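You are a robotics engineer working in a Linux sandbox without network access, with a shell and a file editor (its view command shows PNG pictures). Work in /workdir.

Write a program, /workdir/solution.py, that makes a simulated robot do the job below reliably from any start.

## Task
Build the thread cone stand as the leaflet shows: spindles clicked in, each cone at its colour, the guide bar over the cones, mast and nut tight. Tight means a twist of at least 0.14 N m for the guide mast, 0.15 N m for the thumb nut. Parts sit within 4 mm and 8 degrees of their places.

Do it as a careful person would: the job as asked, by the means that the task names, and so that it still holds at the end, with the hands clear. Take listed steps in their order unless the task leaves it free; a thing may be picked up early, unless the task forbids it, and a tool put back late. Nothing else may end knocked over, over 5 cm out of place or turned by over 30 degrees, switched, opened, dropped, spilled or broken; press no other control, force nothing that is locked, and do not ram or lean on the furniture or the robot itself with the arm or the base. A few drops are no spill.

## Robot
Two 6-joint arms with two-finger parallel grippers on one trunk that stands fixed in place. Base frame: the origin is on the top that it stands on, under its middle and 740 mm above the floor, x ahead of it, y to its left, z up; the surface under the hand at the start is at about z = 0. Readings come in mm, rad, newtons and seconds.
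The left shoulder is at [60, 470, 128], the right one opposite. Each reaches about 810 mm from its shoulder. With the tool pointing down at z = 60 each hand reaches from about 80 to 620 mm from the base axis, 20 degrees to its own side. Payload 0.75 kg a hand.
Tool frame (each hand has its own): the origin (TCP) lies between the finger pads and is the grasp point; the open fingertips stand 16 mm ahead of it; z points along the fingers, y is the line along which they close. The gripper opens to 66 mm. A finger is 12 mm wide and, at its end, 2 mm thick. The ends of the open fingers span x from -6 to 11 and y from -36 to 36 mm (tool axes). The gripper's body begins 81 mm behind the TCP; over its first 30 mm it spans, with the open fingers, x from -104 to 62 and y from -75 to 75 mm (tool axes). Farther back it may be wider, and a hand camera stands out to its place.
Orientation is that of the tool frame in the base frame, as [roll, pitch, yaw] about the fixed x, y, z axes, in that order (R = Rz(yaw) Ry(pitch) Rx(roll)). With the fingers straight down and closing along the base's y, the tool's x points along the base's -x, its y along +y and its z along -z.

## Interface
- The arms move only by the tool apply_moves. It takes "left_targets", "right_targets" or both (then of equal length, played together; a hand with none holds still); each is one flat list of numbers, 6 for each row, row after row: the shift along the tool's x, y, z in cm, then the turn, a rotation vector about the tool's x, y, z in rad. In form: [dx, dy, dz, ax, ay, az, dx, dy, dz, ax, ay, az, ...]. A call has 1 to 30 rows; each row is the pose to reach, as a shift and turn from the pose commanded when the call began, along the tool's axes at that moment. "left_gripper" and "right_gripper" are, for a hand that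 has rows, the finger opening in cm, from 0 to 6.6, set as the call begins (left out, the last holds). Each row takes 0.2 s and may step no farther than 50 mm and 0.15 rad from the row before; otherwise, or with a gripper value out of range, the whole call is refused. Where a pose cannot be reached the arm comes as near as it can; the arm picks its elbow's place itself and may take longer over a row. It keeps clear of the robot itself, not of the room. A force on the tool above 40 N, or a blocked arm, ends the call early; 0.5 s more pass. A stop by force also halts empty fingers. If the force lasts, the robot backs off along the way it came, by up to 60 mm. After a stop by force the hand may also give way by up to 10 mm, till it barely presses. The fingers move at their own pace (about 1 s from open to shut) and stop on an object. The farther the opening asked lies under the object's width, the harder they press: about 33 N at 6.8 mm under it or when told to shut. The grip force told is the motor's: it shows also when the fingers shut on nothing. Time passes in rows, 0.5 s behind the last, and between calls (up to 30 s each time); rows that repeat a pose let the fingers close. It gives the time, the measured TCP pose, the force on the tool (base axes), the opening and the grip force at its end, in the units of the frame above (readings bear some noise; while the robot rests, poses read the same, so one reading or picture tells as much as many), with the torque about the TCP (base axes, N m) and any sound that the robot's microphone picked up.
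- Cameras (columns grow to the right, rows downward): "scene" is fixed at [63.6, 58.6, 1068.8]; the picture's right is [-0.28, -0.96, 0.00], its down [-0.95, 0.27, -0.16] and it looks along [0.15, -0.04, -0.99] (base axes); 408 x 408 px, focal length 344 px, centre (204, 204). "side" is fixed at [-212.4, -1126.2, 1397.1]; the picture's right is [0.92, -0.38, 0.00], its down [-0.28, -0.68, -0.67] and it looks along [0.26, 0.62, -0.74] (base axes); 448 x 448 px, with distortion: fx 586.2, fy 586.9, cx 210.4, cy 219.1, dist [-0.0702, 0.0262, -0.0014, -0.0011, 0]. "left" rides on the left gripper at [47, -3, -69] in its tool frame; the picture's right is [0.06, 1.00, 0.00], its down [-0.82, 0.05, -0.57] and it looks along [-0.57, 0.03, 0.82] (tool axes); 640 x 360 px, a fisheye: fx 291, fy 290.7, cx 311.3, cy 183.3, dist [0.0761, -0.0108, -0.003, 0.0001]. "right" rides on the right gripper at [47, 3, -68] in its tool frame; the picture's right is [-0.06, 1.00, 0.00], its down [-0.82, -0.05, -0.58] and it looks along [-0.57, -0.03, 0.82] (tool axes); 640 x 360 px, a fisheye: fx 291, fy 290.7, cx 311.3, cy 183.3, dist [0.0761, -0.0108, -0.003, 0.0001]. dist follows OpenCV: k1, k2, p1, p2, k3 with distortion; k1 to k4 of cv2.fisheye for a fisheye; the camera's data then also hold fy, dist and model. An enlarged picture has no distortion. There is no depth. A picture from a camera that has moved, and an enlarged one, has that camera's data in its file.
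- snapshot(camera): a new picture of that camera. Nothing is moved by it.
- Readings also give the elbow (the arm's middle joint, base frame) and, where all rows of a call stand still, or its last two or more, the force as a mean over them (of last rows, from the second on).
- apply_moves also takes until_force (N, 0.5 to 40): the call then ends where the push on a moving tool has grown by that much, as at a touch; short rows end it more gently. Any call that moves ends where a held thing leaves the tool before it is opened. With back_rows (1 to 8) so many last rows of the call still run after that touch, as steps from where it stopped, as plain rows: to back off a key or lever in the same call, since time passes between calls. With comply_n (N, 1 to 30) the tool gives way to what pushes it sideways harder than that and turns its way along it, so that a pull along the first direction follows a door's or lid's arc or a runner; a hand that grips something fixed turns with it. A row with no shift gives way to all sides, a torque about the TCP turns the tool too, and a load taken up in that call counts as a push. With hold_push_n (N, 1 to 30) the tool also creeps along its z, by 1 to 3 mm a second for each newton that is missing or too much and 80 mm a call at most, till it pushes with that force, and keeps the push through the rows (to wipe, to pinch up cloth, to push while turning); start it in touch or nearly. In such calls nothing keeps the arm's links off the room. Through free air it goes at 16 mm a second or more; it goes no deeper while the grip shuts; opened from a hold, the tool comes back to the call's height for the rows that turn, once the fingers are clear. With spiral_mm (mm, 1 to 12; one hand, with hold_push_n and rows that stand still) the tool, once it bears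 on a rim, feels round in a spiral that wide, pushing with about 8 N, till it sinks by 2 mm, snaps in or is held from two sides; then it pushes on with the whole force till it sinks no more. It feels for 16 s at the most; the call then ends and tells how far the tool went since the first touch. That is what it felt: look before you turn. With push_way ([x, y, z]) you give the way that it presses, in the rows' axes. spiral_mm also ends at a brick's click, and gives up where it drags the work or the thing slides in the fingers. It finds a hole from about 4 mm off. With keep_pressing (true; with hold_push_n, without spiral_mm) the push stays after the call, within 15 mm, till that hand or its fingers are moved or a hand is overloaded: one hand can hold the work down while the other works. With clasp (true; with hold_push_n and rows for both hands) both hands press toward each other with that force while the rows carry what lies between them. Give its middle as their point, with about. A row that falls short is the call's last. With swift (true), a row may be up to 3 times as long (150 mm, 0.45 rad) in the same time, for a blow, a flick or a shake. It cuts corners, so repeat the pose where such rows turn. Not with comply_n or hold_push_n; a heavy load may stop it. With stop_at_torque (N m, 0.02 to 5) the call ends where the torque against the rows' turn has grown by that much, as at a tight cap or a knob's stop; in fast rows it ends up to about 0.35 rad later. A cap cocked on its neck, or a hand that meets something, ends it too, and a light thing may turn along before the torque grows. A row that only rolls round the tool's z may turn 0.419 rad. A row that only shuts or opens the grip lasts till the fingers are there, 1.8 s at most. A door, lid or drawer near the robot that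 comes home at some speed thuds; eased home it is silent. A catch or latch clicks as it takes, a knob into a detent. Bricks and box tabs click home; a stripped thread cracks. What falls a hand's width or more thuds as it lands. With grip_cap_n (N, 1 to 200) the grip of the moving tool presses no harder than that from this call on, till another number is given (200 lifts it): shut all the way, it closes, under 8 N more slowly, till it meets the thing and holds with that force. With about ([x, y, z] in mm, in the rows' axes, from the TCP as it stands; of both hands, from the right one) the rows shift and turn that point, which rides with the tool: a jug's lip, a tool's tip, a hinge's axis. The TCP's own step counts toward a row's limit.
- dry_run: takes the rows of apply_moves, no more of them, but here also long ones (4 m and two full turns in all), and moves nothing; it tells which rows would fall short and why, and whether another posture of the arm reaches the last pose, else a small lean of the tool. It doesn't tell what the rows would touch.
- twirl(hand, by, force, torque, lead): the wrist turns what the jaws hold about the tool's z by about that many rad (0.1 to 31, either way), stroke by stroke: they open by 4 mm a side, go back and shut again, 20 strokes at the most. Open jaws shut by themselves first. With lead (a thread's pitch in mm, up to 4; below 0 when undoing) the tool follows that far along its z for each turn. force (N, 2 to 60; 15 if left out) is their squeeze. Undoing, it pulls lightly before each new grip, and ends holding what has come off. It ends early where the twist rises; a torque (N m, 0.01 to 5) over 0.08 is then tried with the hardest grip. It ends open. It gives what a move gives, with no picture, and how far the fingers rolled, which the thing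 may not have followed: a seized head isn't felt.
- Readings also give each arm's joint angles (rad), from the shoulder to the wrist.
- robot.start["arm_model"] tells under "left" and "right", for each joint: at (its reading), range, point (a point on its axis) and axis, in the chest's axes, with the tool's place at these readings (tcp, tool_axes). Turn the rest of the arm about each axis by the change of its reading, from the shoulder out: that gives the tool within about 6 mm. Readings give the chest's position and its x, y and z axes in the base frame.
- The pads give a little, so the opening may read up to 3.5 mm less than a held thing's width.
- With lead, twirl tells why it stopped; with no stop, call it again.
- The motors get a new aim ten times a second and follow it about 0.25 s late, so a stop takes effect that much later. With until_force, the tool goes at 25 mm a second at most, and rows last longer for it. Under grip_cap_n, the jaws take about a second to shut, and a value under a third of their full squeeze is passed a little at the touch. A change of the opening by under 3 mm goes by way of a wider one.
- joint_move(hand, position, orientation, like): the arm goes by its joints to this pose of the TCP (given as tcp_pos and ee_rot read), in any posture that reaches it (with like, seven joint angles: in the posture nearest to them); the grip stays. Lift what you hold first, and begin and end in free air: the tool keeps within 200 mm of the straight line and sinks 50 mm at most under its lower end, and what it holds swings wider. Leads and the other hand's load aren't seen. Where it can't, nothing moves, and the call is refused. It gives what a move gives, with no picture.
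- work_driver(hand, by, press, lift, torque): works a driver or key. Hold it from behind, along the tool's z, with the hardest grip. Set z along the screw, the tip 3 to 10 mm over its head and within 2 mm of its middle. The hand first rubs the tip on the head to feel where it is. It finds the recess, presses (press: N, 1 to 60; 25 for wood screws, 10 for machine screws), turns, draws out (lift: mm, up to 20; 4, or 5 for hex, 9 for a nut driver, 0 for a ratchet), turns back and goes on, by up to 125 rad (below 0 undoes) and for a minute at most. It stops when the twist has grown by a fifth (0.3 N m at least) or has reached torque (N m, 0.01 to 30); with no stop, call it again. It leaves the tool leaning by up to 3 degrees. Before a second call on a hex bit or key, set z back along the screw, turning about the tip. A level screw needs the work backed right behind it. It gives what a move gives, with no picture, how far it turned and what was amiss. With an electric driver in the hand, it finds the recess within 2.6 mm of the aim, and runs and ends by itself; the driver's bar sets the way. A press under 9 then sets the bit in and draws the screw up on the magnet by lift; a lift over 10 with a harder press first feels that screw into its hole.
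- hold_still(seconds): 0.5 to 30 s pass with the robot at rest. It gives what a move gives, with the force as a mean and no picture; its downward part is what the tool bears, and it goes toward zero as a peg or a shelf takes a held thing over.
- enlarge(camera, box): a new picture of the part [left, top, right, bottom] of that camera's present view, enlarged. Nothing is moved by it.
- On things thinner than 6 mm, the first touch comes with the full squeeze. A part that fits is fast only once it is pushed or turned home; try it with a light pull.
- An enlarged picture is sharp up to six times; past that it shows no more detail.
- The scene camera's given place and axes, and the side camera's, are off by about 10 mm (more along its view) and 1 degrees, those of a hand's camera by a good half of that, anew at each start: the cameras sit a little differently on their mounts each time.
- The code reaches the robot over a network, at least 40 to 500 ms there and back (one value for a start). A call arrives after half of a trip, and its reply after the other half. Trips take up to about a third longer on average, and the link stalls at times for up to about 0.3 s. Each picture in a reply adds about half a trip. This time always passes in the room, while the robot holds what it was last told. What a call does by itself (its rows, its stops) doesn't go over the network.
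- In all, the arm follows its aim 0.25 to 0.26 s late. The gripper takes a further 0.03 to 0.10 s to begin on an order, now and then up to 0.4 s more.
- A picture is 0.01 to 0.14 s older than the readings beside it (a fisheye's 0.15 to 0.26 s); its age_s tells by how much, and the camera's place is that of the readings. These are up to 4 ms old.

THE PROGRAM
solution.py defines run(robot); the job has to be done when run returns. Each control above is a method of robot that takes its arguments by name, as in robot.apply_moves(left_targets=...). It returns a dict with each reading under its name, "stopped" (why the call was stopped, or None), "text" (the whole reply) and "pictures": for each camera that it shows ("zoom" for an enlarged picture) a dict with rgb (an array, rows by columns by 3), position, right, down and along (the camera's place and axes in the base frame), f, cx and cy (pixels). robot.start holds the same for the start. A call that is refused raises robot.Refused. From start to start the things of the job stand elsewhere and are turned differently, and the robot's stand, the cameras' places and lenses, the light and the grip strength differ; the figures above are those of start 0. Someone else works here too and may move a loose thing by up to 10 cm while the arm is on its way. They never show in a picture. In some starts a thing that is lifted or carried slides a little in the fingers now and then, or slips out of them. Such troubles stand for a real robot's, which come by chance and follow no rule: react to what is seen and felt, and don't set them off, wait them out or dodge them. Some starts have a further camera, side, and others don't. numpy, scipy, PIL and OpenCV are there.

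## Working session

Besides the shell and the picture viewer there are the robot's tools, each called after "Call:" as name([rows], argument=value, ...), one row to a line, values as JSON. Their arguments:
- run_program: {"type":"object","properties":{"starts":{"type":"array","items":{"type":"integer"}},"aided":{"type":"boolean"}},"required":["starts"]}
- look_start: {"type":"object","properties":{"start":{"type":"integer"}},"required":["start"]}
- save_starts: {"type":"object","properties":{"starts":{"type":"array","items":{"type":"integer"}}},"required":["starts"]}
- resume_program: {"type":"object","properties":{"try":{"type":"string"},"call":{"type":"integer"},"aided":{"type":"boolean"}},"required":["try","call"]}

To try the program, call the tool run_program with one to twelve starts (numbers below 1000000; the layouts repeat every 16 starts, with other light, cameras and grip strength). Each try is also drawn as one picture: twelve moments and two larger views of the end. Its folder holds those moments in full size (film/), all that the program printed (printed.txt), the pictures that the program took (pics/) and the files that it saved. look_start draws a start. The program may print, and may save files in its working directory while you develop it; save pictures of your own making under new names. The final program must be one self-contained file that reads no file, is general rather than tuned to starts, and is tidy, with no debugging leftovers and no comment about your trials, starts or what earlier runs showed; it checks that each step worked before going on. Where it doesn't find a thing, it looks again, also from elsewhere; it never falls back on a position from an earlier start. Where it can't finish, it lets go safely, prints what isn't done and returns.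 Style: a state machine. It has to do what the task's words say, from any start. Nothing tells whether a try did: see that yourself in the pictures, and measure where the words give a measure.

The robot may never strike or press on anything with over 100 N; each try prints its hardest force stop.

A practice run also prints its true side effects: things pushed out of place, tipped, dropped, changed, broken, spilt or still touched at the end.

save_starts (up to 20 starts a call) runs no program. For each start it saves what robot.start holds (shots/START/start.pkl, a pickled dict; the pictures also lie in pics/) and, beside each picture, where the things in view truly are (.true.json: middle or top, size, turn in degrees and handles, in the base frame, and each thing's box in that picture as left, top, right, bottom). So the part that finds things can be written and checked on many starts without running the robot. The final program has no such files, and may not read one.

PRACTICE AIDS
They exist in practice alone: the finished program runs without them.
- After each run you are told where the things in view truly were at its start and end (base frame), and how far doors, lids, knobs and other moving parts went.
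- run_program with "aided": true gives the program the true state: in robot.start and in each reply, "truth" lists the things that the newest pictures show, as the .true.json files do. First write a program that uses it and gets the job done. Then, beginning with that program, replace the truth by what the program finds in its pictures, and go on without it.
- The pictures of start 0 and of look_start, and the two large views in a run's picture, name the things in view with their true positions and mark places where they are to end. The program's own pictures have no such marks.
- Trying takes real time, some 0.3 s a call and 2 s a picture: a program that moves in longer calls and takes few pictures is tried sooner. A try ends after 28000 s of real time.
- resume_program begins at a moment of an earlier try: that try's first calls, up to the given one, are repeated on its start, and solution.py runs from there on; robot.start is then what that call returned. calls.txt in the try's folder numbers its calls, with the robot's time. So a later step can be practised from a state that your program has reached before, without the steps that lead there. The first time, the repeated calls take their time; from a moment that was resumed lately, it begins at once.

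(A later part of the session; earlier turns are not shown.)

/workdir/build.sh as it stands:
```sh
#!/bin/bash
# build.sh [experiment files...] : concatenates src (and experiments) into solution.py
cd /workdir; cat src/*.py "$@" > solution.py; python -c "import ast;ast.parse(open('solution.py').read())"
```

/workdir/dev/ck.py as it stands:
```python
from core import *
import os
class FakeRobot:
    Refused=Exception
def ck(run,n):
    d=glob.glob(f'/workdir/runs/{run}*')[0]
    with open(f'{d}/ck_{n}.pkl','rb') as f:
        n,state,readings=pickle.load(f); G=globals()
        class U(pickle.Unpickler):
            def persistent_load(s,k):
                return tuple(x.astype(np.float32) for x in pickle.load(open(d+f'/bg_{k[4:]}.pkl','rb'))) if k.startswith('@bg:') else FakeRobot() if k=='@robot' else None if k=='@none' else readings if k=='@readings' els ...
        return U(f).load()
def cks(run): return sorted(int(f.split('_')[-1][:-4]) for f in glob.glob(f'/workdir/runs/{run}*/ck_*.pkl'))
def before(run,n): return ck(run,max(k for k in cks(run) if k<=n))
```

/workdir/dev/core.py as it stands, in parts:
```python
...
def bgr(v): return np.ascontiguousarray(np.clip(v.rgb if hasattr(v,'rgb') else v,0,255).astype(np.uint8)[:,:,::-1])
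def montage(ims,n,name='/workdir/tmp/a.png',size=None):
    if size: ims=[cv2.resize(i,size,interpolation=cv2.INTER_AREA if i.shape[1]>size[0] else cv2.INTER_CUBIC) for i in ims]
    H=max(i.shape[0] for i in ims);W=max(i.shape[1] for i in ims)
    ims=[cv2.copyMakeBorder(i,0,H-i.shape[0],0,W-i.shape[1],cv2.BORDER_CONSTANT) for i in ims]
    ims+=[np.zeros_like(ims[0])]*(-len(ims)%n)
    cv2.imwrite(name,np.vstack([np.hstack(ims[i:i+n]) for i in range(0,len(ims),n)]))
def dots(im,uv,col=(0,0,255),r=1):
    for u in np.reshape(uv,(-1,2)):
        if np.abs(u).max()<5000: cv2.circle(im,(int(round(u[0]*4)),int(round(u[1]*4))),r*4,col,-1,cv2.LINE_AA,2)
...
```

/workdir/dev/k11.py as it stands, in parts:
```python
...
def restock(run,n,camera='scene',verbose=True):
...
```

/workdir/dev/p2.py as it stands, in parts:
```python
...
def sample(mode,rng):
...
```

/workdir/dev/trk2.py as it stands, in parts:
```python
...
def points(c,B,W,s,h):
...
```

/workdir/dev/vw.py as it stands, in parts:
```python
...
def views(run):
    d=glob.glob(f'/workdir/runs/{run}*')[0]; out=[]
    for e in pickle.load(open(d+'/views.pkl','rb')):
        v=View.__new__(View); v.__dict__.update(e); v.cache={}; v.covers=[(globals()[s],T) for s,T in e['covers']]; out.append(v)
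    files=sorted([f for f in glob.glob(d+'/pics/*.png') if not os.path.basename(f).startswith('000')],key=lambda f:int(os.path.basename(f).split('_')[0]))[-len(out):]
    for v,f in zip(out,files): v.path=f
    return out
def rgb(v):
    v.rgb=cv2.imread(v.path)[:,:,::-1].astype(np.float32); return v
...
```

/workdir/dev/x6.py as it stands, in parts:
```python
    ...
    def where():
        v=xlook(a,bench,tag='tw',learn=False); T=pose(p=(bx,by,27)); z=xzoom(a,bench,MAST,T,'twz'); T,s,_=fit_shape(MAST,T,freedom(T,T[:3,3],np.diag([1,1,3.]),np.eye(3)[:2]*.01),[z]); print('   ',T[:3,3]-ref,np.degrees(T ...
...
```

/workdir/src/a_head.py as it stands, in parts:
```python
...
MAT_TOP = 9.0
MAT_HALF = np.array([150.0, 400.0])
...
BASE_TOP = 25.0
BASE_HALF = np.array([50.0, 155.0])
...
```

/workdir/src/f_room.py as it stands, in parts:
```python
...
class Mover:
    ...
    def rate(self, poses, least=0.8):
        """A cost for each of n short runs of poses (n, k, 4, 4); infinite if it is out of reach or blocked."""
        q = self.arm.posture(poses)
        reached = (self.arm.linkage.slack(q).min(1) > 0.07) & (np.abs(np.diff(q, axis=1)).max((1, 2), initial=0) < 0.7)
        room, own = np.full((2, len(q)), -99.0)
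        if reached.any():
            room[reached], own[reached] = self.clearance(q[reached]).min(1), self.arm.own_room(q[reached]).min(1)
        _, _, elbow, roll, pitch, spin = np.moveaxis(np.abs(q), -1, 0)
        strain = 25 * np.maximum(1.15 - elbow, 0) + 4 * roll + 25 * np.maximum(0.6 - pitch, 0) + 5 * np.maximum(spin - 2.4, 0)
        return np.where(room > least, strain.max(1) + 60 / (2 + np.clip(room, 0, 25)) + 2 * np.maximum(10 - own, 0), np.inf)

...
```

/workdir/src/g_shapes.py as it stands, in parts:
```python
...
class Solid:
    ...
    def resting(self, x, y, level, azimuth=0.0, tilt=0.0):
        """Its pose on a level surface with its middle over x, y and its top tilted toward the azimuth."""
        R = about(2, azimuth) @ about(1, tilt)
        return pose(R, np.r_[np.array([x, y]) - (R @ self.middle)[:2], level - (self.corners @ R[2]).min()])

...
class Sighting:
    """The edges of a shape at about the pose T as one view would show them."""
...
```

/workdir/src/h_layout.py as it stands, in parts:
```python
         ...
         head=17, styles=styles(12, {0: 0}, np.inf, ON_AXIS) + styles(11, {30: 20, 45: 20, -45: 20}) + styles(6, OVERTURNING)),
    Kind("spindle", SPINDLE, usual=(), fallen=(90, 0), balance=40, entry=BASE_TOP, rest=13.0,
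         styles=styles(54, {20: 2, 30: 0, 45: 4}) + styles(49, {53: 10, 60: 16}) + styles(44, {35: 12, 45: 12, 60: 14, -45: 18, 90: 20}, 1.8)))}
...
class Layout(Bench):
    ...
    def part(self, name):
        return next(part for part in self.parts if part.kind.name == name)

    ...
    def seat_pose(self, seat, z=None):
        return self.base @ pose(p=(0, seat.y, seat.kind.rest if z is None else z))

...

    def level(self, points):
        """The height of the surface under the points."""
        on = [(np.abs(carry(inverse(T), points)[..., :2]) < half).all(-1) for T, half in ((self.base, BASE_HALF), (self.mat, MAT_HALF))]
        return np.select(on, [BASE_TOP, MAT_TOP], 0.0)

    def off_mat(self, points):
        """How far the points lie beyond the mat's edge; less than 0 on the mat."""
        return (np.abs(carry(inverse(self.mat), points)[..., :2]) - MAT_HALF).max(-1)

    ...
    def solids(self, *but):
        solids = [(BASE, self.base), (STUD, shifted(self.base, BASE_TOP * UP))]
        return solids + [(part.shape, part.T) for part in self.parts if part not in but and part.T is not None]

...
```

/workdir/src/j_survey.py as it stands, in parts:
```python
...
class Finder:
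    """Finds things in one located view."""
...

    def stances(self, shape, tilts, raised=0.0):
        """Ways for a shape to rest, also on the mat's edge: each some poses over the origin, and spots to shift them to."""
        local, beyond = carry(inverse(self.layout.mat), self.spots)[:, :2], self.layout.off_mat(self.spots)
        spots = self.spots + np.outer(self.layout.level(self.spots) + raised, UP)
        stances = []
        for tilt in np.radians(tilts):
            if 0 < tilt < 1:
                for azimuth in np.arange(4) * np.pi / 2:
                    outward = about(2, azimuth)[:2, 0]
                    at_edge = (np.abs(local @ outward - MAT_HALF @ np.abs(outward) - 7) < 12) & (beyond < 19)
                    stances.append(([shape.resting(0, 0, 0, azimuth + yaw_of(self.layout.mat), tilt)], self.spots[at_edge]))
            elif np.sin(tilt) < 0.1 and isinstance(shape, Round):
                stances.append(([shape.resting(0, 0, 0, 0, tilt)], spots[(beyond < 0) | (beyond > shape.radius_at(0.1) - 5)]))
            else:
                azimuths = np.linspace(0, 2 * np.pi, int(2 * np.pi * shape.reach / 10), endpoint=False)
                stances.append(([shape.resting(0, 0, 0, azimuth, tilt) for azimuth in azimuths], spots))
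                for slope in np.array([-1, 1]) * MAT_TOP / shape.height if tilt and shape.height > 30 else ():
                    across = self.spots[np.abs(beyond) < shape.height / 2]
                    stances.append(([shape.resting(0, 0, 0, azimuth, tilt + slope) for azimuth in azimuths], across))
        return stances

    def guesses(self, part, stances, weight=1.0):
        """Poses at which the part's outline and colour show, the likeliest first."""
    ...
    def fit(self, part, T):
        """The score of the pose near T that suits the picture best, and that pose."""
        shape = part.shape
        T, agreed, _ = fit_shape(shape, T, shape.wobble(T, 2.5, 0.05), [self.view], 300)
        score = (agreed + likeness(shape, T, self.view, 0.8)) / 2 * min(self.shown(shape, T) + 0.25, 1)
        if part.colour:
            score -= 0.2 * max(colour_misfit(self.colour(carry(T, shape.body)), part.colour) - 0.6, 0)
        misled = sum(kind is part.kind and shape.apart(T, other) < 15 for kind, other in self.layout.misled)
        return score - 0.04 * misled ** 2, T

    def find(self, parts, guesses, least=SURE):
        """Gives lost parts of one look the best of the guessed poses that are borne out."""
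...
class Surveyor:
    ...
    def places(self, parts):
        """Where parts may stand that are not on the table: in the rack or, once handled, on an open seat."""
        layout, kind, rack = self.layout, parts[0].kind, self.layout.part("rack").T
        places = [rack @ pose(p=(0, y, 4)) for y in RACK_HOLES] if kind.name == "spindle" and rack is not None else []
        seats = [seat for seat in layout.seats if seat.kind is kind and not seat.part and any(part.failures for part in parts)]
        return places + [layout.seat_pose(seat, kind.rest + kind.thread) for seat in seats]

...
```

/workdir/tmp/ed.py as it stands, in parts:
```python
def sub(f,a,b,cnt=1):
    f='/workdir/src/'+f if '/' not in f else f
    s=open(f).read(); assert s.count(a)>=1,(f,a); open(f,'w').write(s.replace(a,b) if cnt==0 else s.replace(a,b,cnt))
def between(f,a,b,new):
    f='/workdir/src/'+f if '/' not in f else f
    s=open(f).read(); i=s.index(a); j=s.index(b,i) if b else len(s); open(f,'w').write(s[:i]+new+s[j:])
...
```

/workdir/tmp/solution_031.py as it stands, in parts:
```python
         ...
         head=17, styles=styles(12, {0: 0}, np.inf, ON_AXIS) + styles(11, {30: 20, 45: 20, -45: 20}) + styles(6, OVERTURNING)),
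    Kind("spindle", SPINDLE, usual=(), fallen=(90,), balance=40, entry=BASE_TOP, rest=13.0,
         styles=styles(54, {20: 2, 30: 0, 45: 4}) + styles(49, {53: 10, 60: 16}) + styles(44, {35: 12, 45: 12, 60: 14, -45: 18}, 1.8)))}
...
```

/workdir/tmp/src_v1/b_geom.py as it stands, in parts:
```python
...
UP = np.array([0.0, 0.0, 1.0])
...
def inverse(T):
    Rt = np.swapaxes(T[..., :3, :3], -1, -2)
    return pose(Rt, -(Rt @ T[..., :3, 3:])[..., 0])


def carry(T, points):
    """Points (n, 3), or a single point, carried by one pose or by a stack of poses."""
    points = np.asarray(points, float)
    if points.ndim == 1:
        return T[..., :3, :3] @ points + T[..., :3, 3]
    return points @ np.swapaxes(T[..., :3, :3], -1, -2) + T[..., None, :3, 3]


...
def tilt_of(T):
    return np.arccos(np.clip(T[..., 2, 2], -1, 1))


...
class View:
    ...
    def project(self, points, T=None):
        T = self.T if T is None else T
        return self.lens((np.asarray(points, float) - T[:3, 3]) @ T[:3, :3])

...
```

View /workdir/tmp/a90.png

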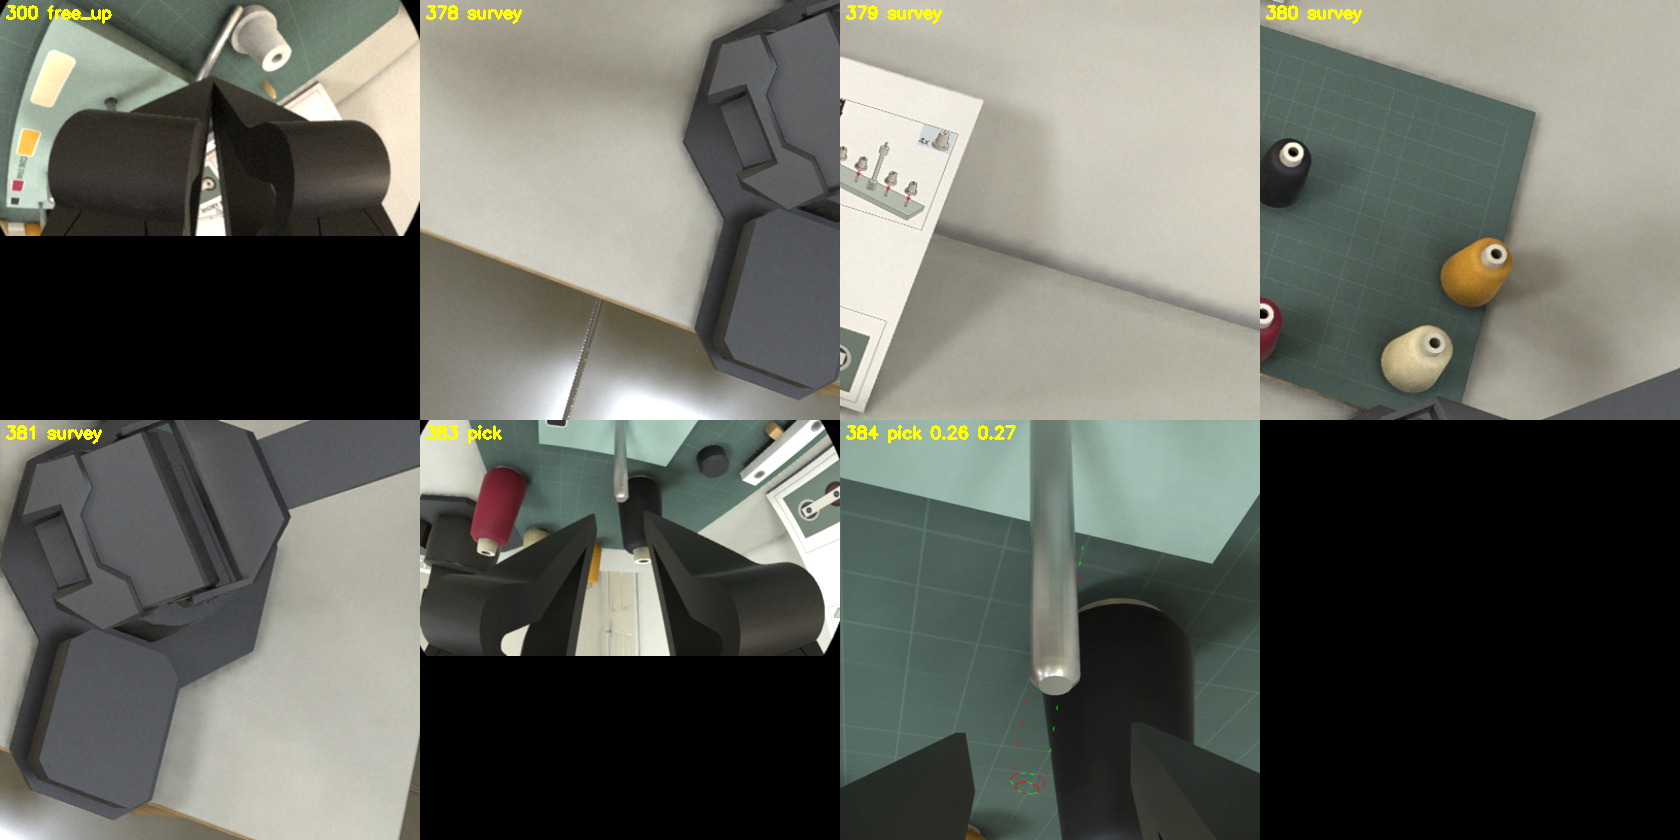

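View /workdir/tmp/a.png

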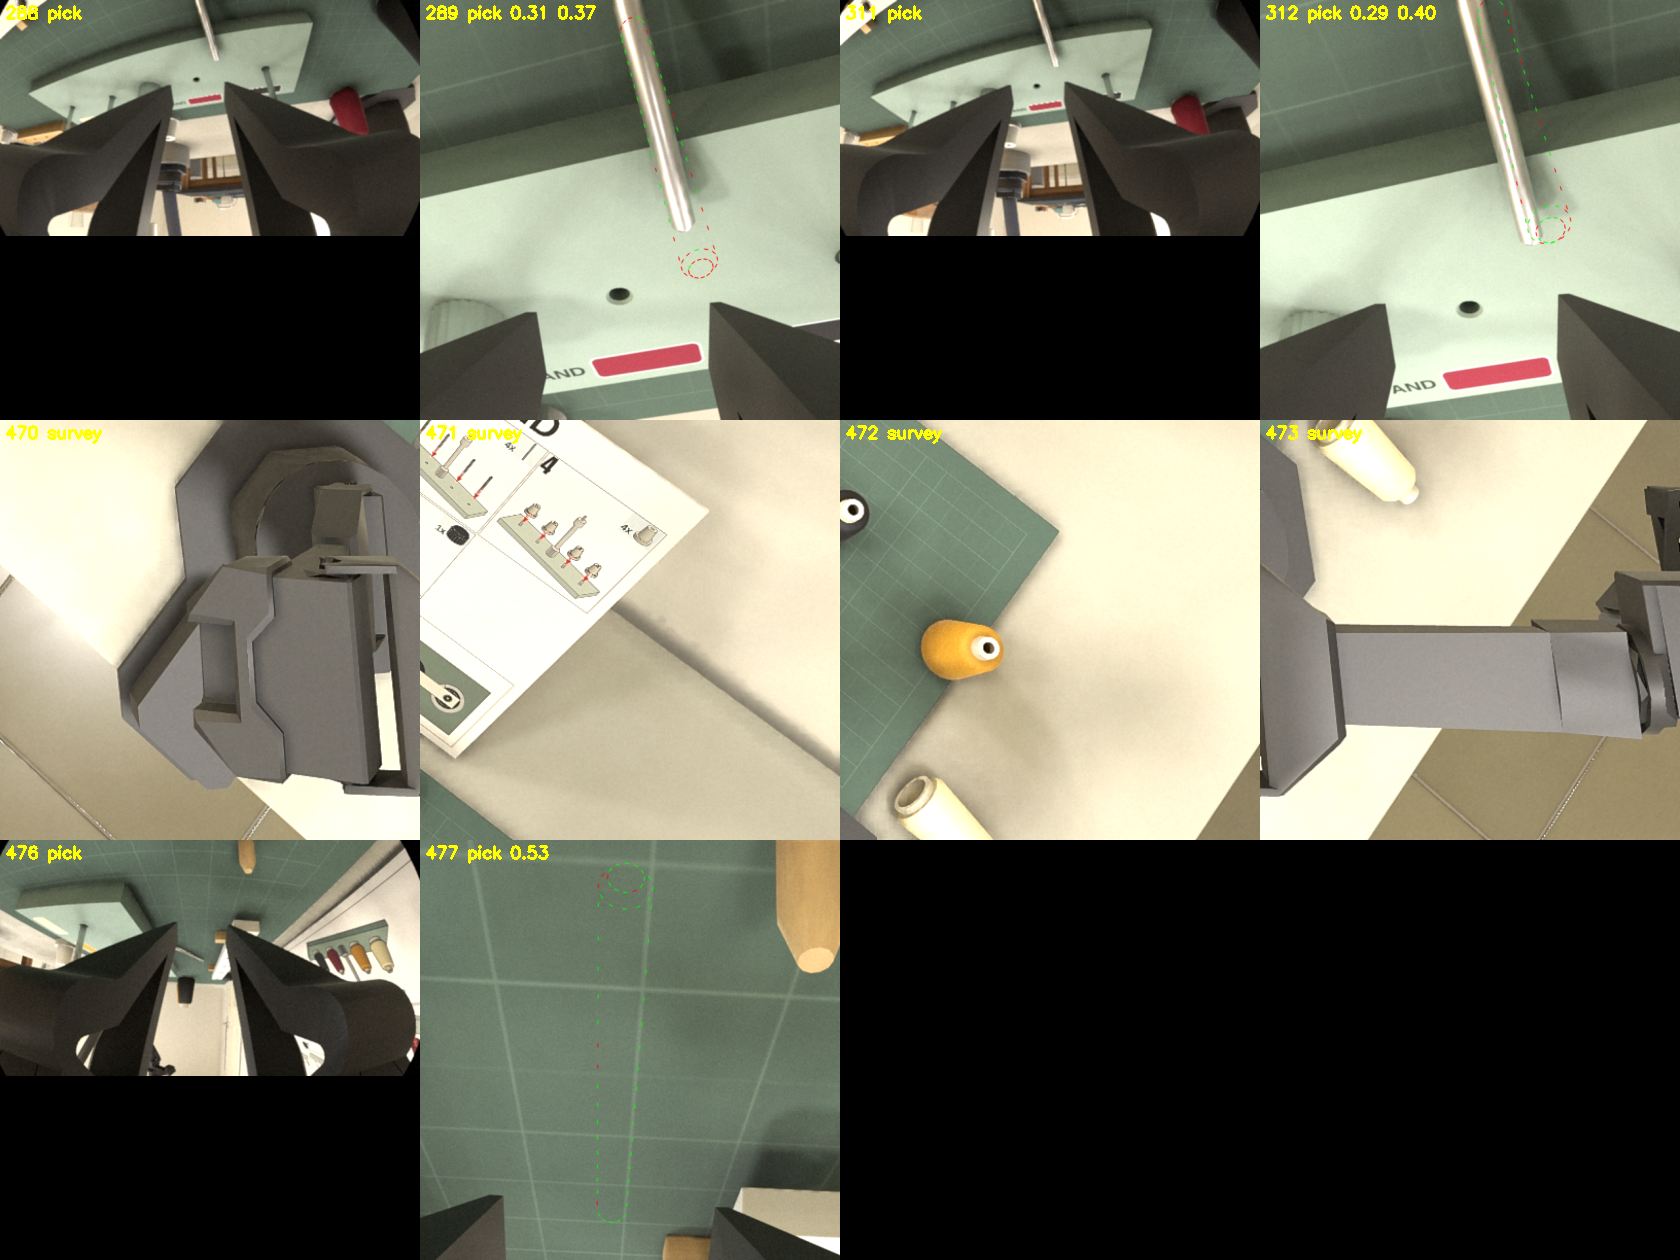

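```bash
cd /workdir; cat dev/k11.py; sed -n 150,300p src/g_shapes.py; cat tmp/ed.py
```

```text
from ck import *
import time
def table(run,n):
    d=glob.glob(f'/workdir/runs/{run}*')[0]
    v=View.__new__(View); v.__dict__.update(pickle.load(open(f'{d}/table_{n}.pkl','rb'))); v.rgb=cv2.imread(f'{d}/table_{n}.jpg')[:,:,::-1].astype(np.float32); v.cache={}; v.covers=[]
    return v
def restock(run,n,camera='scene',verbose=True):
    j=before(run,n-1); v=table(run,n); L=j.layout; F=Finder(L,v)
    if camera: F.compare(*j.surveyor.backgrounds[camera])
    fit=Finder.fit; lost=L.lost(); tries=[]
    def ffit(part,T):
        r=fit(F,part,T)
        if part.T is None: tries.append((r[0],str(part),r[1][:3,3].round().tolist(),round(np.degrees(tilt_of(r[1])))))
        return r
    F.fit=ffit; t=time.time(); j.surveyor.take_stock(F,True)
    print(run,n,'%.1fs'%(time.time()-t),[(str(p),None if p.T is None else (carry(p.T,p.shape.middle).round().tolist(),round(np.degrees(tilt_of(p.T))))) for p in lost])
    if verbose:
        for t in sorted(tries,reverse=True)[:4]: print('     %.2f'%t[0],*t[1:])
    return j,F
if __name__=='__main__':
    j,F=restock('032_start82',354)
    u=F.view.project(np.array([[144,-127,18.]]))[0].astype(int); s=np.s_[u[1]-50:u[1]+50,u[0]-50:u[0]+50]
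    col=np.clip(2-colour_misfit(F.colours,KINDS['adapter'].colour),0,1)
    ims=[bgr(F.view.rgb[s])]+[bgr(np.dstack([x[s]*255]*3)) for x in (F.odd,F.news,col)]
    j,F=restock('032_start78',194)
    u=F.view.project(np.array([[294,-188,65.]]))[0].astype(int); s=np.s_[u[1]-50:u[1]+50,u[0]-50:u[0]+50]
    ims+=[bgr(F.view.rgb[s])]+[bgr(np.dstack([x[s]*255]*3)) for x in (F.odd,F.news)]
    montage(ims,7,size=(180,180))

    def balls(self):
        """Small balls on the surface, for keeping the part clear of others while it is carried."""
        levels = np.linspace(3, self.height - 3, int(self.height / max(7, 0.6 * self.radius)) + 2)
        if self.radius < 4:
            return np.array([(0, 0, z, self.radius) for z in levels])
        return np.array([((r - 3) * np.cos(a), (r - 3) * np.sin(a), z, 3) for z, r in zip(levels, self.radius_at(levels))
                         for a in np.linspace(0, 2 * np.pi, int(4 + r / 2.5), endpoint=False)])


def fingers_hide(tool, opening, eye, points, margin=1.2):
    """Whether a finger stands between the eye and the points (all in the world)."""
    eye, points = carry(inverse(tool), eye), carry(inverse(tool), points)
    z = np.linspace(15.4 + margin, -60, 52)
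    share = (z - eye[2]) / np.maximum(points[:, 2:] - eye[2], 1e-6)
    x, y = (eye[k] + (points[:, k:k + 1] - eye[k]) * share for k in (0, 1))
    depth = np.maximum(15.4 - z, 0)
    return ((share > 0) & (share < 1) & (x > -1.3 - 0.365 * depth - margin) & (x < 8.7 + 0.2 * depth + margin)
            & (np.abs(y) > opening / 2 + 0.1 * depth - margin) & (np.abs(y) < opening / 2 + 1.4 + 0.45 * depth + margin)).any(1)


def edge_field(view, blur):
    """How clearly and in what direction (doubled angle) the picture has an edge near each pixel."""
    if "edges" not in view.cache:
        image = cv2.GaussianBlur(np.log(view.rgb + 25), (0, 0), 1.1)
        gx, gy = cv2.Sobel(image, -1, 1, 0, ksize=3) / 8, cv2.Sobel(image, -1, 0, 1, ksize=3) / 8
        field = np.dstack([(gx * gx - gy * gy).mean(-1), 2 * (gx * gy).mean(-1)])
        strength = length(field)
        nearby = cv2.dilate(strength, np.ones((5, 5), np.uint8))
        view.cache["edges"] = (field / (nearby + 0.008 ** 2)[..., None]).astype(np.float32)
    blur = 1.2 ** round(np.log(blur) / np.log(1.2))
    if blur not in view.cache:
        view.cache[blur] = cv2.GaussianBlur(view.cache["edges"], (0, 0), blur) * np.float32(np.hypot(blur, 0.9) / 0.9)
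    return view.cache[blur]


class Sighting:
    """The edges of a shape at about the pose T as one view would show them."""

    def __init__(self, shape, T, view, whole=False):
        self.view = view
        self.points, self.tangents, self.contour = shape.outline(carry(inverse(T), view.eye))
        world = carry(T, self.points)
        shown = np.ones(len(world), bool) if whole else view.inside(view.project(world), 3) & ~view.hidden(world)
        self.points, self.tangents, self.contour = self.points[shown], self.tangents[shown], self.contour[shown]
        self.weights = np.where(self.contour, 1.0, 0.6)
        self.scale = view.scale(np.median(world[shown], 0) if shown.any() else T[:3, 3])
        self.along = unit(view.project(carry(T, self.points + 0.1 * self.tangents)) - view.project(carry(T, self.points)))
        self.normals = self.along @ np.array([[0.0, -1.0], [1.0, 0.0]])

    def likeness(self, poses, blur):
        """The weighted count of edges that show, for each of many poses."""
        if len(poses) > 500:
            return np.concatenate([self.likeness(poses[k:k + 500], blur) for k in range(0, len(poses), 500)])
        uv = self.view.project(carry(poses, self.points))
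        field = sample(edge_field(self.view, np.clip(blur * self.scale, 0.8, 9)), uv)
        nx, ny = self.normals.T
        return (np.minimum(field[..., 0] * (nx * nx - ny * ny) + field[..., 1] * 2 * nx * ny, 1) * self.view.inside(uv)) @ self.weights

    def measure(self, T, reach):
        """The pixel of the likeliest edge for each point, and how clear that edge is (0 to 1)."""
        uv = self.view.project(carry(T, self.points))
        reach = np.clip(reach * self.scale, 1.5, 25)
        offsets, rows = span(reach + 3, 0.5), np.arange(len(uv))
        strips = uv[:, None, None] + self.normals[:, None, None] * offsets[:, None, None] + self.along[:, None, None] * span(2, 1)[:, None]
        profiles = sample(self.view.rgb, strips).mean(2)
        slopes = 2 * length(gaussian_filter1d(profiles, 2.0, axis=1, order=1)) / (length(profiles) + 43)
        clear = slopes / (slopes + 0.012)
        peaks = (slopes > np.roll(slopes, 1, 1)) & (slopes >= np.roll(slopes, -1, 1)) & (np.abs(offsets) <= reach)
        merit = clear * peaks * np.exp(-0.7 * (offsets / reach) ** 2)
        j = merit[:, 1:-1].argmax(1) + 1
        shift = offsets[j] + 0.5 * summit(*(slopes[rows, j + k] for k in (-1, 0, 1)))
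        return uv + self.normals * shift[:, None], np.clip(2.2 * clear[rows, j] - 0.35, 0, 1) * peaks[rows, j]


def likeness(shape, T, view, blur):
    """The share of a shape's edges that the view shows at the pose T."""
    sighting = Sighting(shape, T, view)
    return sighting.likeness(T[None], blur)[0] / max(sighting.weights.sum(), 1)


def freedom(T, pivot, shifts=(), turns=()):
    """Columns of likely nudges of T: the given shifts, and the given turns about the pivot."""
    return np.array([np.r_[shift, 0, 0, 0] for shift in shifts] + [np.r_[np.cross(w, T[:3, 3] - pivot), w] for w in turns]).T


def polish(shape, T, prior, spread, views, reaches):
    """Fits the outline from the pose T. Gives the pose, the share of edges that agree, and what doubt remains."""
    u = np.linalg.lstsq(spread, difference(T, prior), rcond=None)[0]
    for reach in reaches:
        T = nudged(prior, spread @ u)
        sightings = [sighting for sighting in (Sighting(shape, T, view) for view in views) if len(sighting.points) > 5]
        if not sightings:
            return prior, 0.0, spread
        poses = nudged(prior, (u + 1e-3 * np.r_[np.zeros((1, len(u))), np.eye(len(u))]) @ spread.T)
        columns = []
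        for sighting in sightings:
            pixels, clear = sighting.measure(T, reach)
            misfit = ((sighting.view.project(carry(poses, sighting.points)) - pixels) * sighting.normals).sum(-1)
            columns.append((misfit.T / max(0.3 * reach * sighting.scale, 0.5), clear * sighting.weights, sighting.weights))
        misfit, clear, weights = (np.concatenate(column) for column in zip(*columns))
        r, J = misfit[:, 0], (misfit[:, 1:] - misfit[:, :1]) / 1e-3
        change, trust = np.zeros(len(u)), clear
        for _ in range(8):
            H = 0.3 * (J.T * trust) @ J + np.eye(len(u))
            change = -np.linalg.solve(H, 0.3 * (J.T * trust) @ r + u)
            trust = clear / (1 + ((r + J @ change) / 2) ** 2) ** 2
        u = u + change
    return nudged(prior, spread @ u), trust.sum() / max(weights.sum(), 25), spread @ np.linalg.cholesky(np.linalg.inv(H))


def fit_shape(shape, prior, spread, views, draws=1500):
    """The pose of a shape near the prior, within the freedom given by the columns of spread."""
    sightings = [sighting for sighting in (Sighting(shape, prior, view) for view in views) if len(sighting.points) > 5]
    if not sightings:
        return prior, 0.0, spread
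    dice = np.random.default_rng(0)
    wander = shape.apart(nudged(prior, spread.T), prior).max()
    pool, width = np.zeros((1, spread.shape[1])), 1.2
    for blur in (0.3 * wander, 0.15 * wander, 0.07 * wander):
        u = np.r_[pool, pool[dice.integers(len(pool), size=draws)] + width * dice.standard_normal((draws, spread.shape[1]))]
        poses = nudged(prior, u @ spread.T)
        merit = sum(sighting.likeness(poses, blur) for sighting in sightings) - 0.3 * (u ** 2).sum(1)
        pool, width = u[np.argsort(-merit)[:25]], width * 0.35
    starts = []
    for T in nudged(prior, pool @ spread.T):
        if all(shape.apart(T, other) > 1.5 for other in starts):
            starts.append(T)
    fits = [polish(shape, T, prior, spread, views, (1.6, 0.9, 0.5, 0.3)) for T in starts[:3]]
    return max(fits, key=lambda fit: fit[1])


MAST = Round([(12.5, 0), (12.5, 28), (6, 32), (6, 130), (11.9, 130), (11.9, 150), (3, 150), (3, 165.5), (2, 167)], [(5, 0)], (32, 130, 150))
SPINDLE = Round([(2, 0), (3, 1.2), (3, 78.8), (2, 80)])
ADAPTER = Round([(17, 0), (17, 8), (13, 8), (9.9, 34)], [(3.6, 0), (3.6, 34)], (8, 21))
CONE = Round([(17.5, 0), (17.5, 5), (21, 5), (23.5, 10), (17.5, 68), (15.2, 72), (9, 72), (8, 82)], [(14, 0), (4.3, 82)],
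             (30, 50, 72), 0.3)
NUT = Round([(13.8, 0), (13.8, 13), (12, 16)], [(2.9, 0), (4, 0)])
BAR = Slab(20, 264, 9, [(0, 3.5)] + [(y, 6) for y in SEATS])
RACK = Slab(28, 171, 20, [(y, 4) for y in RACK_HOLES])
BASE = Slab(*2 * BASE_HALF, BASE_TOP)
STUD = Round([(4, 0), (4, 9.5), (3, 11)])
def sub(f,a,b,cnt=1):
    f='/workdir/src/'+f if '/' not in f else f
    s=open(f).read(); assert s.count(a)>=1,(f,a); open(f,'w').write(s.replace(a,b) if cnt==0 else s.replace(a,b,cnt))
def between(f,a,b,new):
    f='/workdir/src/'+f if '/' not in f else f
    s=open(f).read(); i=s.index(a); j=s.index(b,i) if b else len(s); open(f,'w').write(s[:i]+new+s[j:])
A,B,C,D,E,F,G,H,I,J,K='a_head.py b_geom.py c_arm.py d_locate.py e_fingers.py f_room.py g_shapes.py h_layout.py i_hand.py j_survey.py k_job.py'.split()
```

```bash
cd /workdir/tmp; cp -r ../src src_033; cat > e10.py <<'E'
from ed import *
sub(F,"""        return np.where(room > least, strain.max(1) + 60 / (2 + np.clip(room, 0, 25)) + 2 * np.maximum(10 - own, 0), np.inf)""",
"""        strain = strain.max(1) + 400 * np.maximum(0.68 - elbow[:, 0], 0)
        return np.where(room > least, strain + 60 / (2 + np.clip(room, 0, 25)) + 2 * np.maximum(10 - own, 0), np.inf)""")
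sub(H,"""    def level(self, points):
        \"\"\"The height of the surface under the points.\"\"\"
        on = [(np.abs(carry(inverse(T), points)[..., :2]) < half).all(-1) for T, half in ((self.base, BASE_HALF), (self.mat, MAT_HALF))]
        return np.select(on, [BASE_TOP, MAT_TOP], 0.0)

""","""    def level(self, points):
        \"\"\"The height of the surface under the points.\"\"\"
        return np.select([self.off_base(points) < 0, self.off_mat(points) < 0], [BASE_TOP, MAT_TOP], 0.0)

    def off_base(self, points):
        return (np.abs(carry(inverse(self.base), points)[..., :2]) - BASE_HALF).max(-1)

""")
between(J,"                for slope in np.array([-1, 1]) * MAT_TOP","        return stances","""                for slope, across in self.ramps(shape) if tilt and shape.height > 30 else ():
                    for side in (-1, 1):
                        stances.append(([shape.resting(0, 0, 0, azimuth, tilt + side * slope) for azimuth in azimuths], across))
""")
sub(J,"""    def stances(self, shape, tilts, raised=0.0):
        \"\"\"Ways for a shape to rest, also on the mat's edge: each some poses over the origin, and spots to shift them to.\"\"\"
""","""    def ramps(self, shape):
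        \"\"\"Slopes at which a long shape may lie across the edge of the mat or of the base, each with its spots.\"\"\"
        beside = self.layout.off_base(self.spots)
        yield MAT_TOP / shape.height, self.spots[np.abs(self.layout.off_mat(self.spots)) < shape.height / 2]
        for share in (0.85, 0.55):
            spots = self.spots[(beside > -3) & (beside < (share - 0.35) * shape.height)]
            yield (BASE_TOP - MAT_TOP) / (share * shape.height), spots + MAT_TOP * UP

    def stances(self, shape, tilts, raised=0.0):
        \"\"\"Ways for a shape to rest, also on edges: each some poses over the origin, and spots to shift them to.\"\"\"
""")
sub(J,"""part.colour) - 0.6, 0)
""","""part.colour) - 0.6, 0)
        else:
            score -= max(0.35 - sample(self.odd, self.view.project(carry(T, shape.body))).mean(), 0)
""")
E
python e10.py; cd ../dev; cat core.py | head -20; cat > q3.py <<'E'
from k11 import *
import sys
f0=Finder.fit
def f(self,part,T):
    r=f0(self,part,T)
    if not part.colour and part.T is not None: print('   known',part,'%.2f'%r[0],'odd %.2f'%sample(self.odd,self.view.project(carry(r[1],part.shape.body))).mean(),r[1][:3,3].round())
    return r
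Finder.fit=f
for run,ns in (('033_start88',(239,290)),('033_start90',(226,381)),('033_start92',(192,473,609))):
    have=sorted(int(x.split('_')[-1][:-4]) for x in glob.glob(f'/workdir/runs/{run}/table_*.jpg')); print(have)
    for n in ns:
        n=min(have,key=lambda k:abs(k-n)); restock(run,n)
E
cd ..; ./build.sh; cd dev; OMP_NUM_THREADS=1 timeout 500 python q3.py
```

```text
import glob,pickle,sys
for _f in sorted(glob.glob('/workdir/src/*.py')): exec(compile(open(_f).read(),_f,'exec'))
np.set_printoptions(linewidth=200,precision=2,suppress=True)
def bgr(v): return np.ascontiguousarray(np.clip(v.rgb if hasattr(v,'rgb') else v,0,255).astype(np.uint8)[:,:,::-1])
def montage(ims,n,name='/workdir/tmp/a.png',size=None):
    if size: ims=[cv2.resize(i,size,interpolation=cv2.INTER_AREA if i.shape[1]>size[0] else cv2.INTER_CUBIC) for i in ims]
    H=max(i.shape[0] for i in ims);W=max(i.shape[1] for i in ims)
    ims=[cv2.copyMakeBorder(i,0,H-i.shape[0],0,W-i.shape[1],cv2.BORDER_CONSTANT) for i in ims]
    ims+=[np.zeros_like(ims[0])]*(-len(ims)%n)
    cv2.imwrite(name,np.vstack([np.hstack(ims[i:i+n]) for i in range(0,len(ims),n)]))
def dots(im,uv,col=(0,0,255),r=1):
    for u in np.reshape(uv,(-1,2)):
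        if np.abs(u).max()<5000: cv2.circle(im,(int(round(u[0]*4)),int(round(u[1]*4))),r*4,col,-1,cv2.LINE_AA,2)
def load(run,name='log.pkl'):
    D=pickle.load(open(f'/workdir/runs/{run}/{name}','rb'))
    for e in D['log']:
        if 'view' in e:
            v=View.__new__(View); v.__dict__.update(e['view']); v.rgb=v.rgb.astype(np.float32); e['v']=v; v.hand=v.__dict__.get('hand'); v.covers=v.__dict__.get('covers',[])
    return D

[14, 237, 290, 314, 336, 363, 381, 400, 418, 443, 467, 492, 517, 538, 560, 580, 600]
   known spindle 0.49 odd 1.00 [263. 258.  12.]
033_start88 237 3.6s [('spindle', ([239.0, 78.0, 49.0], 1))]
     0.53 spindle [238.0, 78.0, 9.0] 1
     0.53 spindle [241.0, 78.0, 9.0] 2
     0.51 spindle [238.0, 78.0, 9.0] 1
     0.47 spindle [282.0, 87.0, 25.0] 1
   known spindle 0.56 odd 0.96 [239.  78.   9.]
033_start88 290 3.6s []
     0.55 spindle [239.0, 78.0, 9.0] 1
     0.55 spindle [239.0, 78.0, 9.0] 1
     0.53 spindle [243.0, 78.0, 9.0] 2
     0.48 spindle [281.0, 86.0, 25.0] 1
[18, 225, 295, 323, 352, 381, 400, 421, 445, 464, 483, 504, 525, 546, 570, 594, 614]
   known spindle 0.51 odd 0.89 [198. 258.  14.]
   known spindle 0.50 odd 0.96 [197. 213.  14.]
033_start90 225 4.4s [('spindle', ([292.0, 80.0, 21.0], 76))]
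     0.47 spindle [308.0, 44.0, 11.0] 76
     0.44 spindle [179.0, -540.0, 2.0] 90
     0.43 spindle [284.0, 63.0, 10.0] 87
     0.42 spindle [288.0, 63.0, 12.0] 89
   known spindle 0.03 odd 0.07 [246. 223.  12.]
033_start90 381 3.9s []
     0.55 spindle [225.0, -254.0, 39.0] 111
     0.53 spindle [206.0, -253.0, 41.0] 112
     0.50 spindle [261.0, 132.0, 13.0] 91
     0.49 spindle [259.0, 129.0, 30.0] 103
[19, 28, 194, 308, 331, 358, 367, 388, 416, 445, 473, 499, 543, 570, 609, 642, 672, 702]
   known spindle 0.49 odd 0.92 [199. 248.  13.]
   known spindle 0.48 odd 0.98 [200. 159.  14.]
   known spindle 0.45 odd 0.99 [199. 204.  13.]
033_start92 194 4.1s [('spindle', ([319.0, -170.0, 49.0], 1))]
     0.58 spindle [320.0, -171.0, 9.0] 1
     0.55 spindle [294.0, -178.0, 32.0] 106
     0.55 spindle [370.0, -174.0, 9.0] 74
     0.55 spindle [331.0, -171.0, 9.0] 3
   known spindle 0.18 odd 0.14 [368.  -4.  14.]
033_start92 473 3.6s []
     0.54 spindle [325.0, -83.0, 13.0] 91
     0.52 spindle [322.0, -87.0, 30.0] 104
     0.51 spindle [322.0, -87.0, 30.0] 103
     0.47 spindle [4.0, -572.0, 2.0] 88
   known spindle 0.39 odd 0.29 [ 146. -298.   11.]
033_start92 609 2.0s []
```

```bash
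cd /workdir/dev; cat > q4.py <<'E'
from k11 import *
import vw,sys
ims=[]
for run,n,k in (('033_start88',266,261),('033_start88',339,336),('033_start92',288,287),('033_start92',311,308),('033_start90',300,299),('033_start92',476,473),('033_start92',574,570)):
    j=before(run,k); L=j.layout
    v=vw.rgb(next(v for v in vw.views(run) if v.n==n))
    part=j.transfer.part if j.transfer else j.awkward; old=part.T; part.T=None
    t=time.time(); F=Finder(L,v); F.view.covers=L.solids()
    tries=[]
    def ffit(part,T):
        r=Finder.fit(F,part,T); tries.append((round(r[0],2),carry(r[1],part.shape.middle).round().tolist(),round(np.degrees(tilt_of(r[1]))))); return r
    F.fit=ffit
    F.find([part],F.guesses(part,F.stances(part.shape,part.kind.fallen)))
    print(run,n,'%.0fs'%(time.time()-t),'was',carry(old,part.shape.middle).round(),sorted(tries,reverse=True)[:4])
    im=bgr(v)
    if part.T is not None: dots(im,v.project(carry(part.T,Sighting(part.shape,part.T,v,True).points)))
    ims.append(im)
montage(ims,3)
E
OMP_NUM_THREADS=1 timeout 500 python q4.py
```

```text
033_start88 266 9s was [241.  79.  49.] [(np.float64(0.62), [267.0, 87.0, 27.0], 69), (np.float64(0.52), [264.0, 56.0, 26.0], 70), (np.float64(0.51), [300.0, 104.0, 26.0], 74), (np.float64(0.5), [268.0, 91.0, 22.0], 75)]
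033_start88 339 9s was [235.  86.  50.] [(np.float64(0.57), [268.0, 87.0, 27.0], 69), (np.float64(0.52), [269.0, 59.0, 26.0], 108), (np.float64(0.5), [266.0, 91.0, 21.0], 75), (np.float64(0.48), [269.0, 58.0, 26.0], 69)]
033_start92 288 11s was [ 319. -170.   49.] [(np.float64(0.64), [320.0, -217.0, 28.0], 69), (np.float64(0.63), [324.0, -215.0, 25.0], 67), (np.float64(0.57), [324.0, 2.0, 27.0], 70), (np.float64(0.55), [323.0, 4.0, 26.0], 70)]
033_start92 311 9s was [ 322. -170.   48.] [(np.float64(0.65), [320.0, -216.0, 28.0], 108), (np.float64(0.61), [316.0, -217.0, 24.0], 103), (np.float64(0.57), [323.0, -134.0, 25.0], 73), (np.float64(0.54), [313.0, -87.0, 22.0], 79)]
033_start90 300 8s was [290.  99.  13.] [(np.float64(0.69), [235.0, 70.0, 27.0], 67), (np.float64(0.68), [245.0, 62.0, 22.0], 103), (np.float64(0.67), [245.0, 62.0, 22.0], 103), (np.float64(0.63), [440.0, 131.0, 12.0], 91)]
033_start92 476 13s was [364.  36.  14.] [(np.float64(0.59), [155.0, -43.0, 7.0], 83), (np.float64(0.55), [288.0, 68.0, 20.0], 102), (np.float64(0.52), [291.0, 67.0, 21.0], 76), (np.float64(0.51), [290.0, 65.0, 19.0], 107)]
033_start92 574 10s was [ 139. -259.   11.] [(np.float64(0.57), [147.0, -323.0, 7.0], 98), (np.float64(0.53), [308.0, -277.0, 21.0], 102), (np.float64(0.47), [175.0, -283.0, 18.0], 107), (np.float64(0.45), [139.0, -335.0, 8.0], 97)]
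```

View /workdir/tmp/a.png

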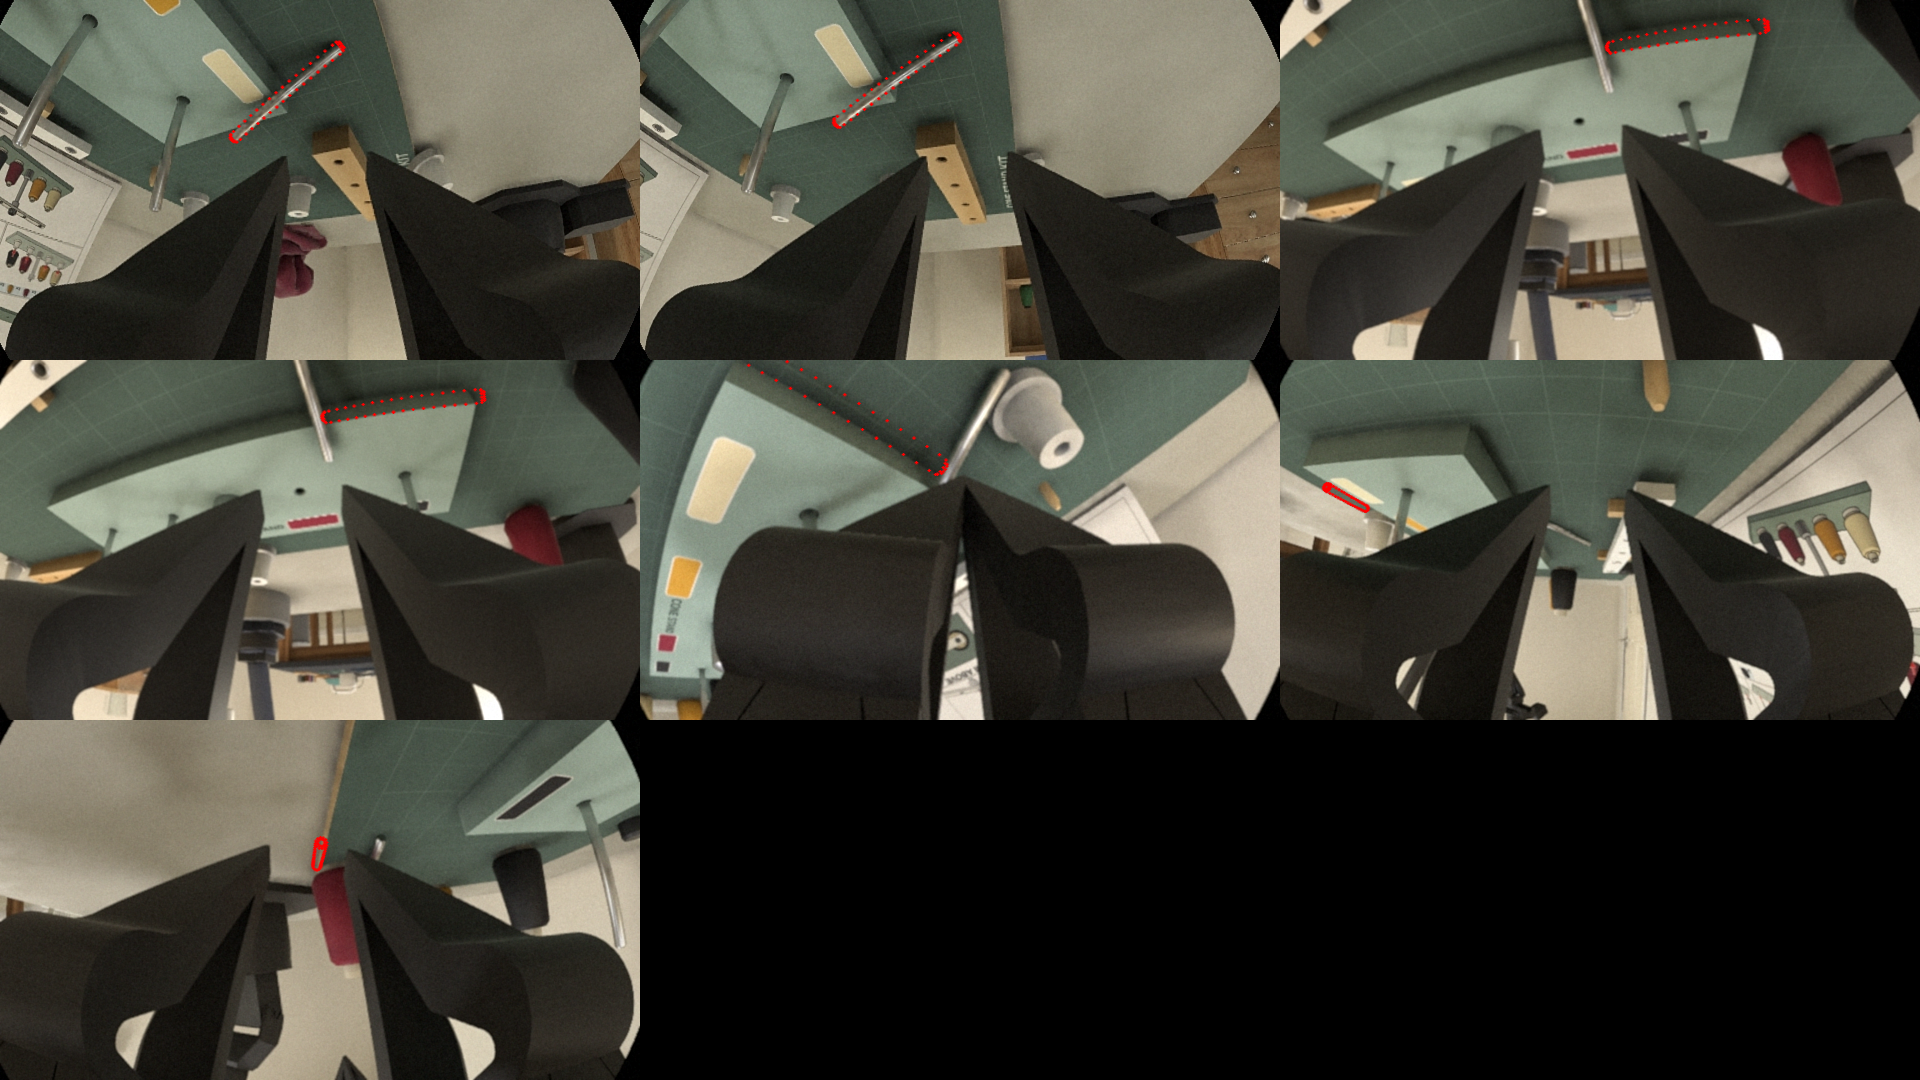

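```bash
cd /workdir/tmp; cat > e11.py <<'E'
from ed import *
sub(H,"usual=(), fallen=(90, 0), balance=40","usual=(), fallen=(90,), balance=40")
sub(J,"""        return places + [layout.seat_pose(seat, kind.rest + kind.thread) for seat in seats]""",
"""        heights = [kind.rest + kind.thread] + [kind.entry - 1] * (kind.name == "spindle")
        return places + [layout.seat_pose(seat, z) for seat in seats for z in heights]""")
E
python e11.py; cd ../dev; sed -i 's/(239,290)/(239,)/; s/(226,381)/(226,352,381)/' q3.py; OMP_NUM_THREADS=1 timeout 500 python q3.py | grep -v "^\[\|known"; cat > q5.py <<'E'
from k11 import *
ims=[]
for run,n,p in (('033_start88',237,(267,87,27)),('033_start90',225,(292,80,21)),('033_start92',194,(330,-170,20)),('033_start90',352,(290,100,13))):
    j,F=restock(run,n,verbose=False)
    u=F.view.project(np.array([p],float))[0].astype(int); s=np.s_[u[1]-70:u[1]+70,u[0]-70:u[0]+70]
    im=bgr(F.view.rgb); 
    for q in j.layout.parts:
        if q.kind.name=='spindle' and q.T is not None and not q.seat: dots(im,F.view.project(carry(q.T,q.shape.ends)))
    ims+=[im[s],bgr(np.dstack([(F.odd*F.news)[s]*255]*3))]
montage(ims,4,size=(350,350))
E
OMP_NUM_THREADS=1 timeout 500 python q5.py
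```

```text
033_start88 237 3.7s [('spindle', ([308.0, 102.0, 25.0], 68))]
     0.54 spindle [345.0, 103.0, 11.0] 68
     0.46 spindle [306.0, 90.0, 30.0] 103
     0.41 spindle [229.0, 86.0, 11.0] 76
     0.41 spindle [229.0, 86.0, 11.0] 76
033_start90 225 3.7s [('spindle', ([292.0, 80.0, 21.0], 76))]
     0.47 spindle [308.0, 44.0, 11.0] 76
     0.44 spindle [179.0, -540.0, 2.0] 90
     0.43 spindle [284.0, 63.0, 10.0] 87
     0.42 spindle [288.0, 63.0, 12.0] 89
033_start90 352 2.3s []
     0.56 adapter [314.0, 115.0, 10.0] 0
     0.24 adapter [191.0, -516.0, -0.0] 1
     0.23 adapter [-89.0, 249.0, -0.0] 4
     0.22 adapter [-3.0, -67.0, -0.0] 4
033_start90 381 4.3s []
     0.55 spindle [225.0, -254.0, 39.0] 111
     0.53 spindle [206.0, -253.0, 41.0] 112
     0.50 spindle [261.0, 132.0, 13.0] 91
     0.49 spindle [259.0, 129.0, 30.0] 103
033_start92 194 4.7s [('spindle', ([332.0, -177.0, 21.0], 106))]
     0.55 spindle [294.0, -178.0, 32.0] 106
     0.55 spindle [370.0, -174.0, 9.0] 74
     0.52 spindle [370.0, -174.0, 9.0] 75
     0.35 spindle [13.0, -588.0, 2.0] 88
033_start92 473 3.7s []
     0.54 spindle [325.0, -83.0, 13.0] 91
     0.52 spindle [322.0, -87.0, 30.0] 104
     0.51 spindle [322.0, -87.0, 30.0] 103
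     0.47 spindle [4.0, -572.0, 2.0] 88
033_start92 609 1.8s []
033_start88 237 3.5s [('spindle', ([308.0, 102.0, 25.0], 68))]
033_start90 225 4.0s [('spindle', ([292.0, 80.0, 21.0], 76))]
033_start92 194 3.1s [('spindle', ([332.0, -177.0, 21.0], 106))]
033_start90 352 2.3s []
```

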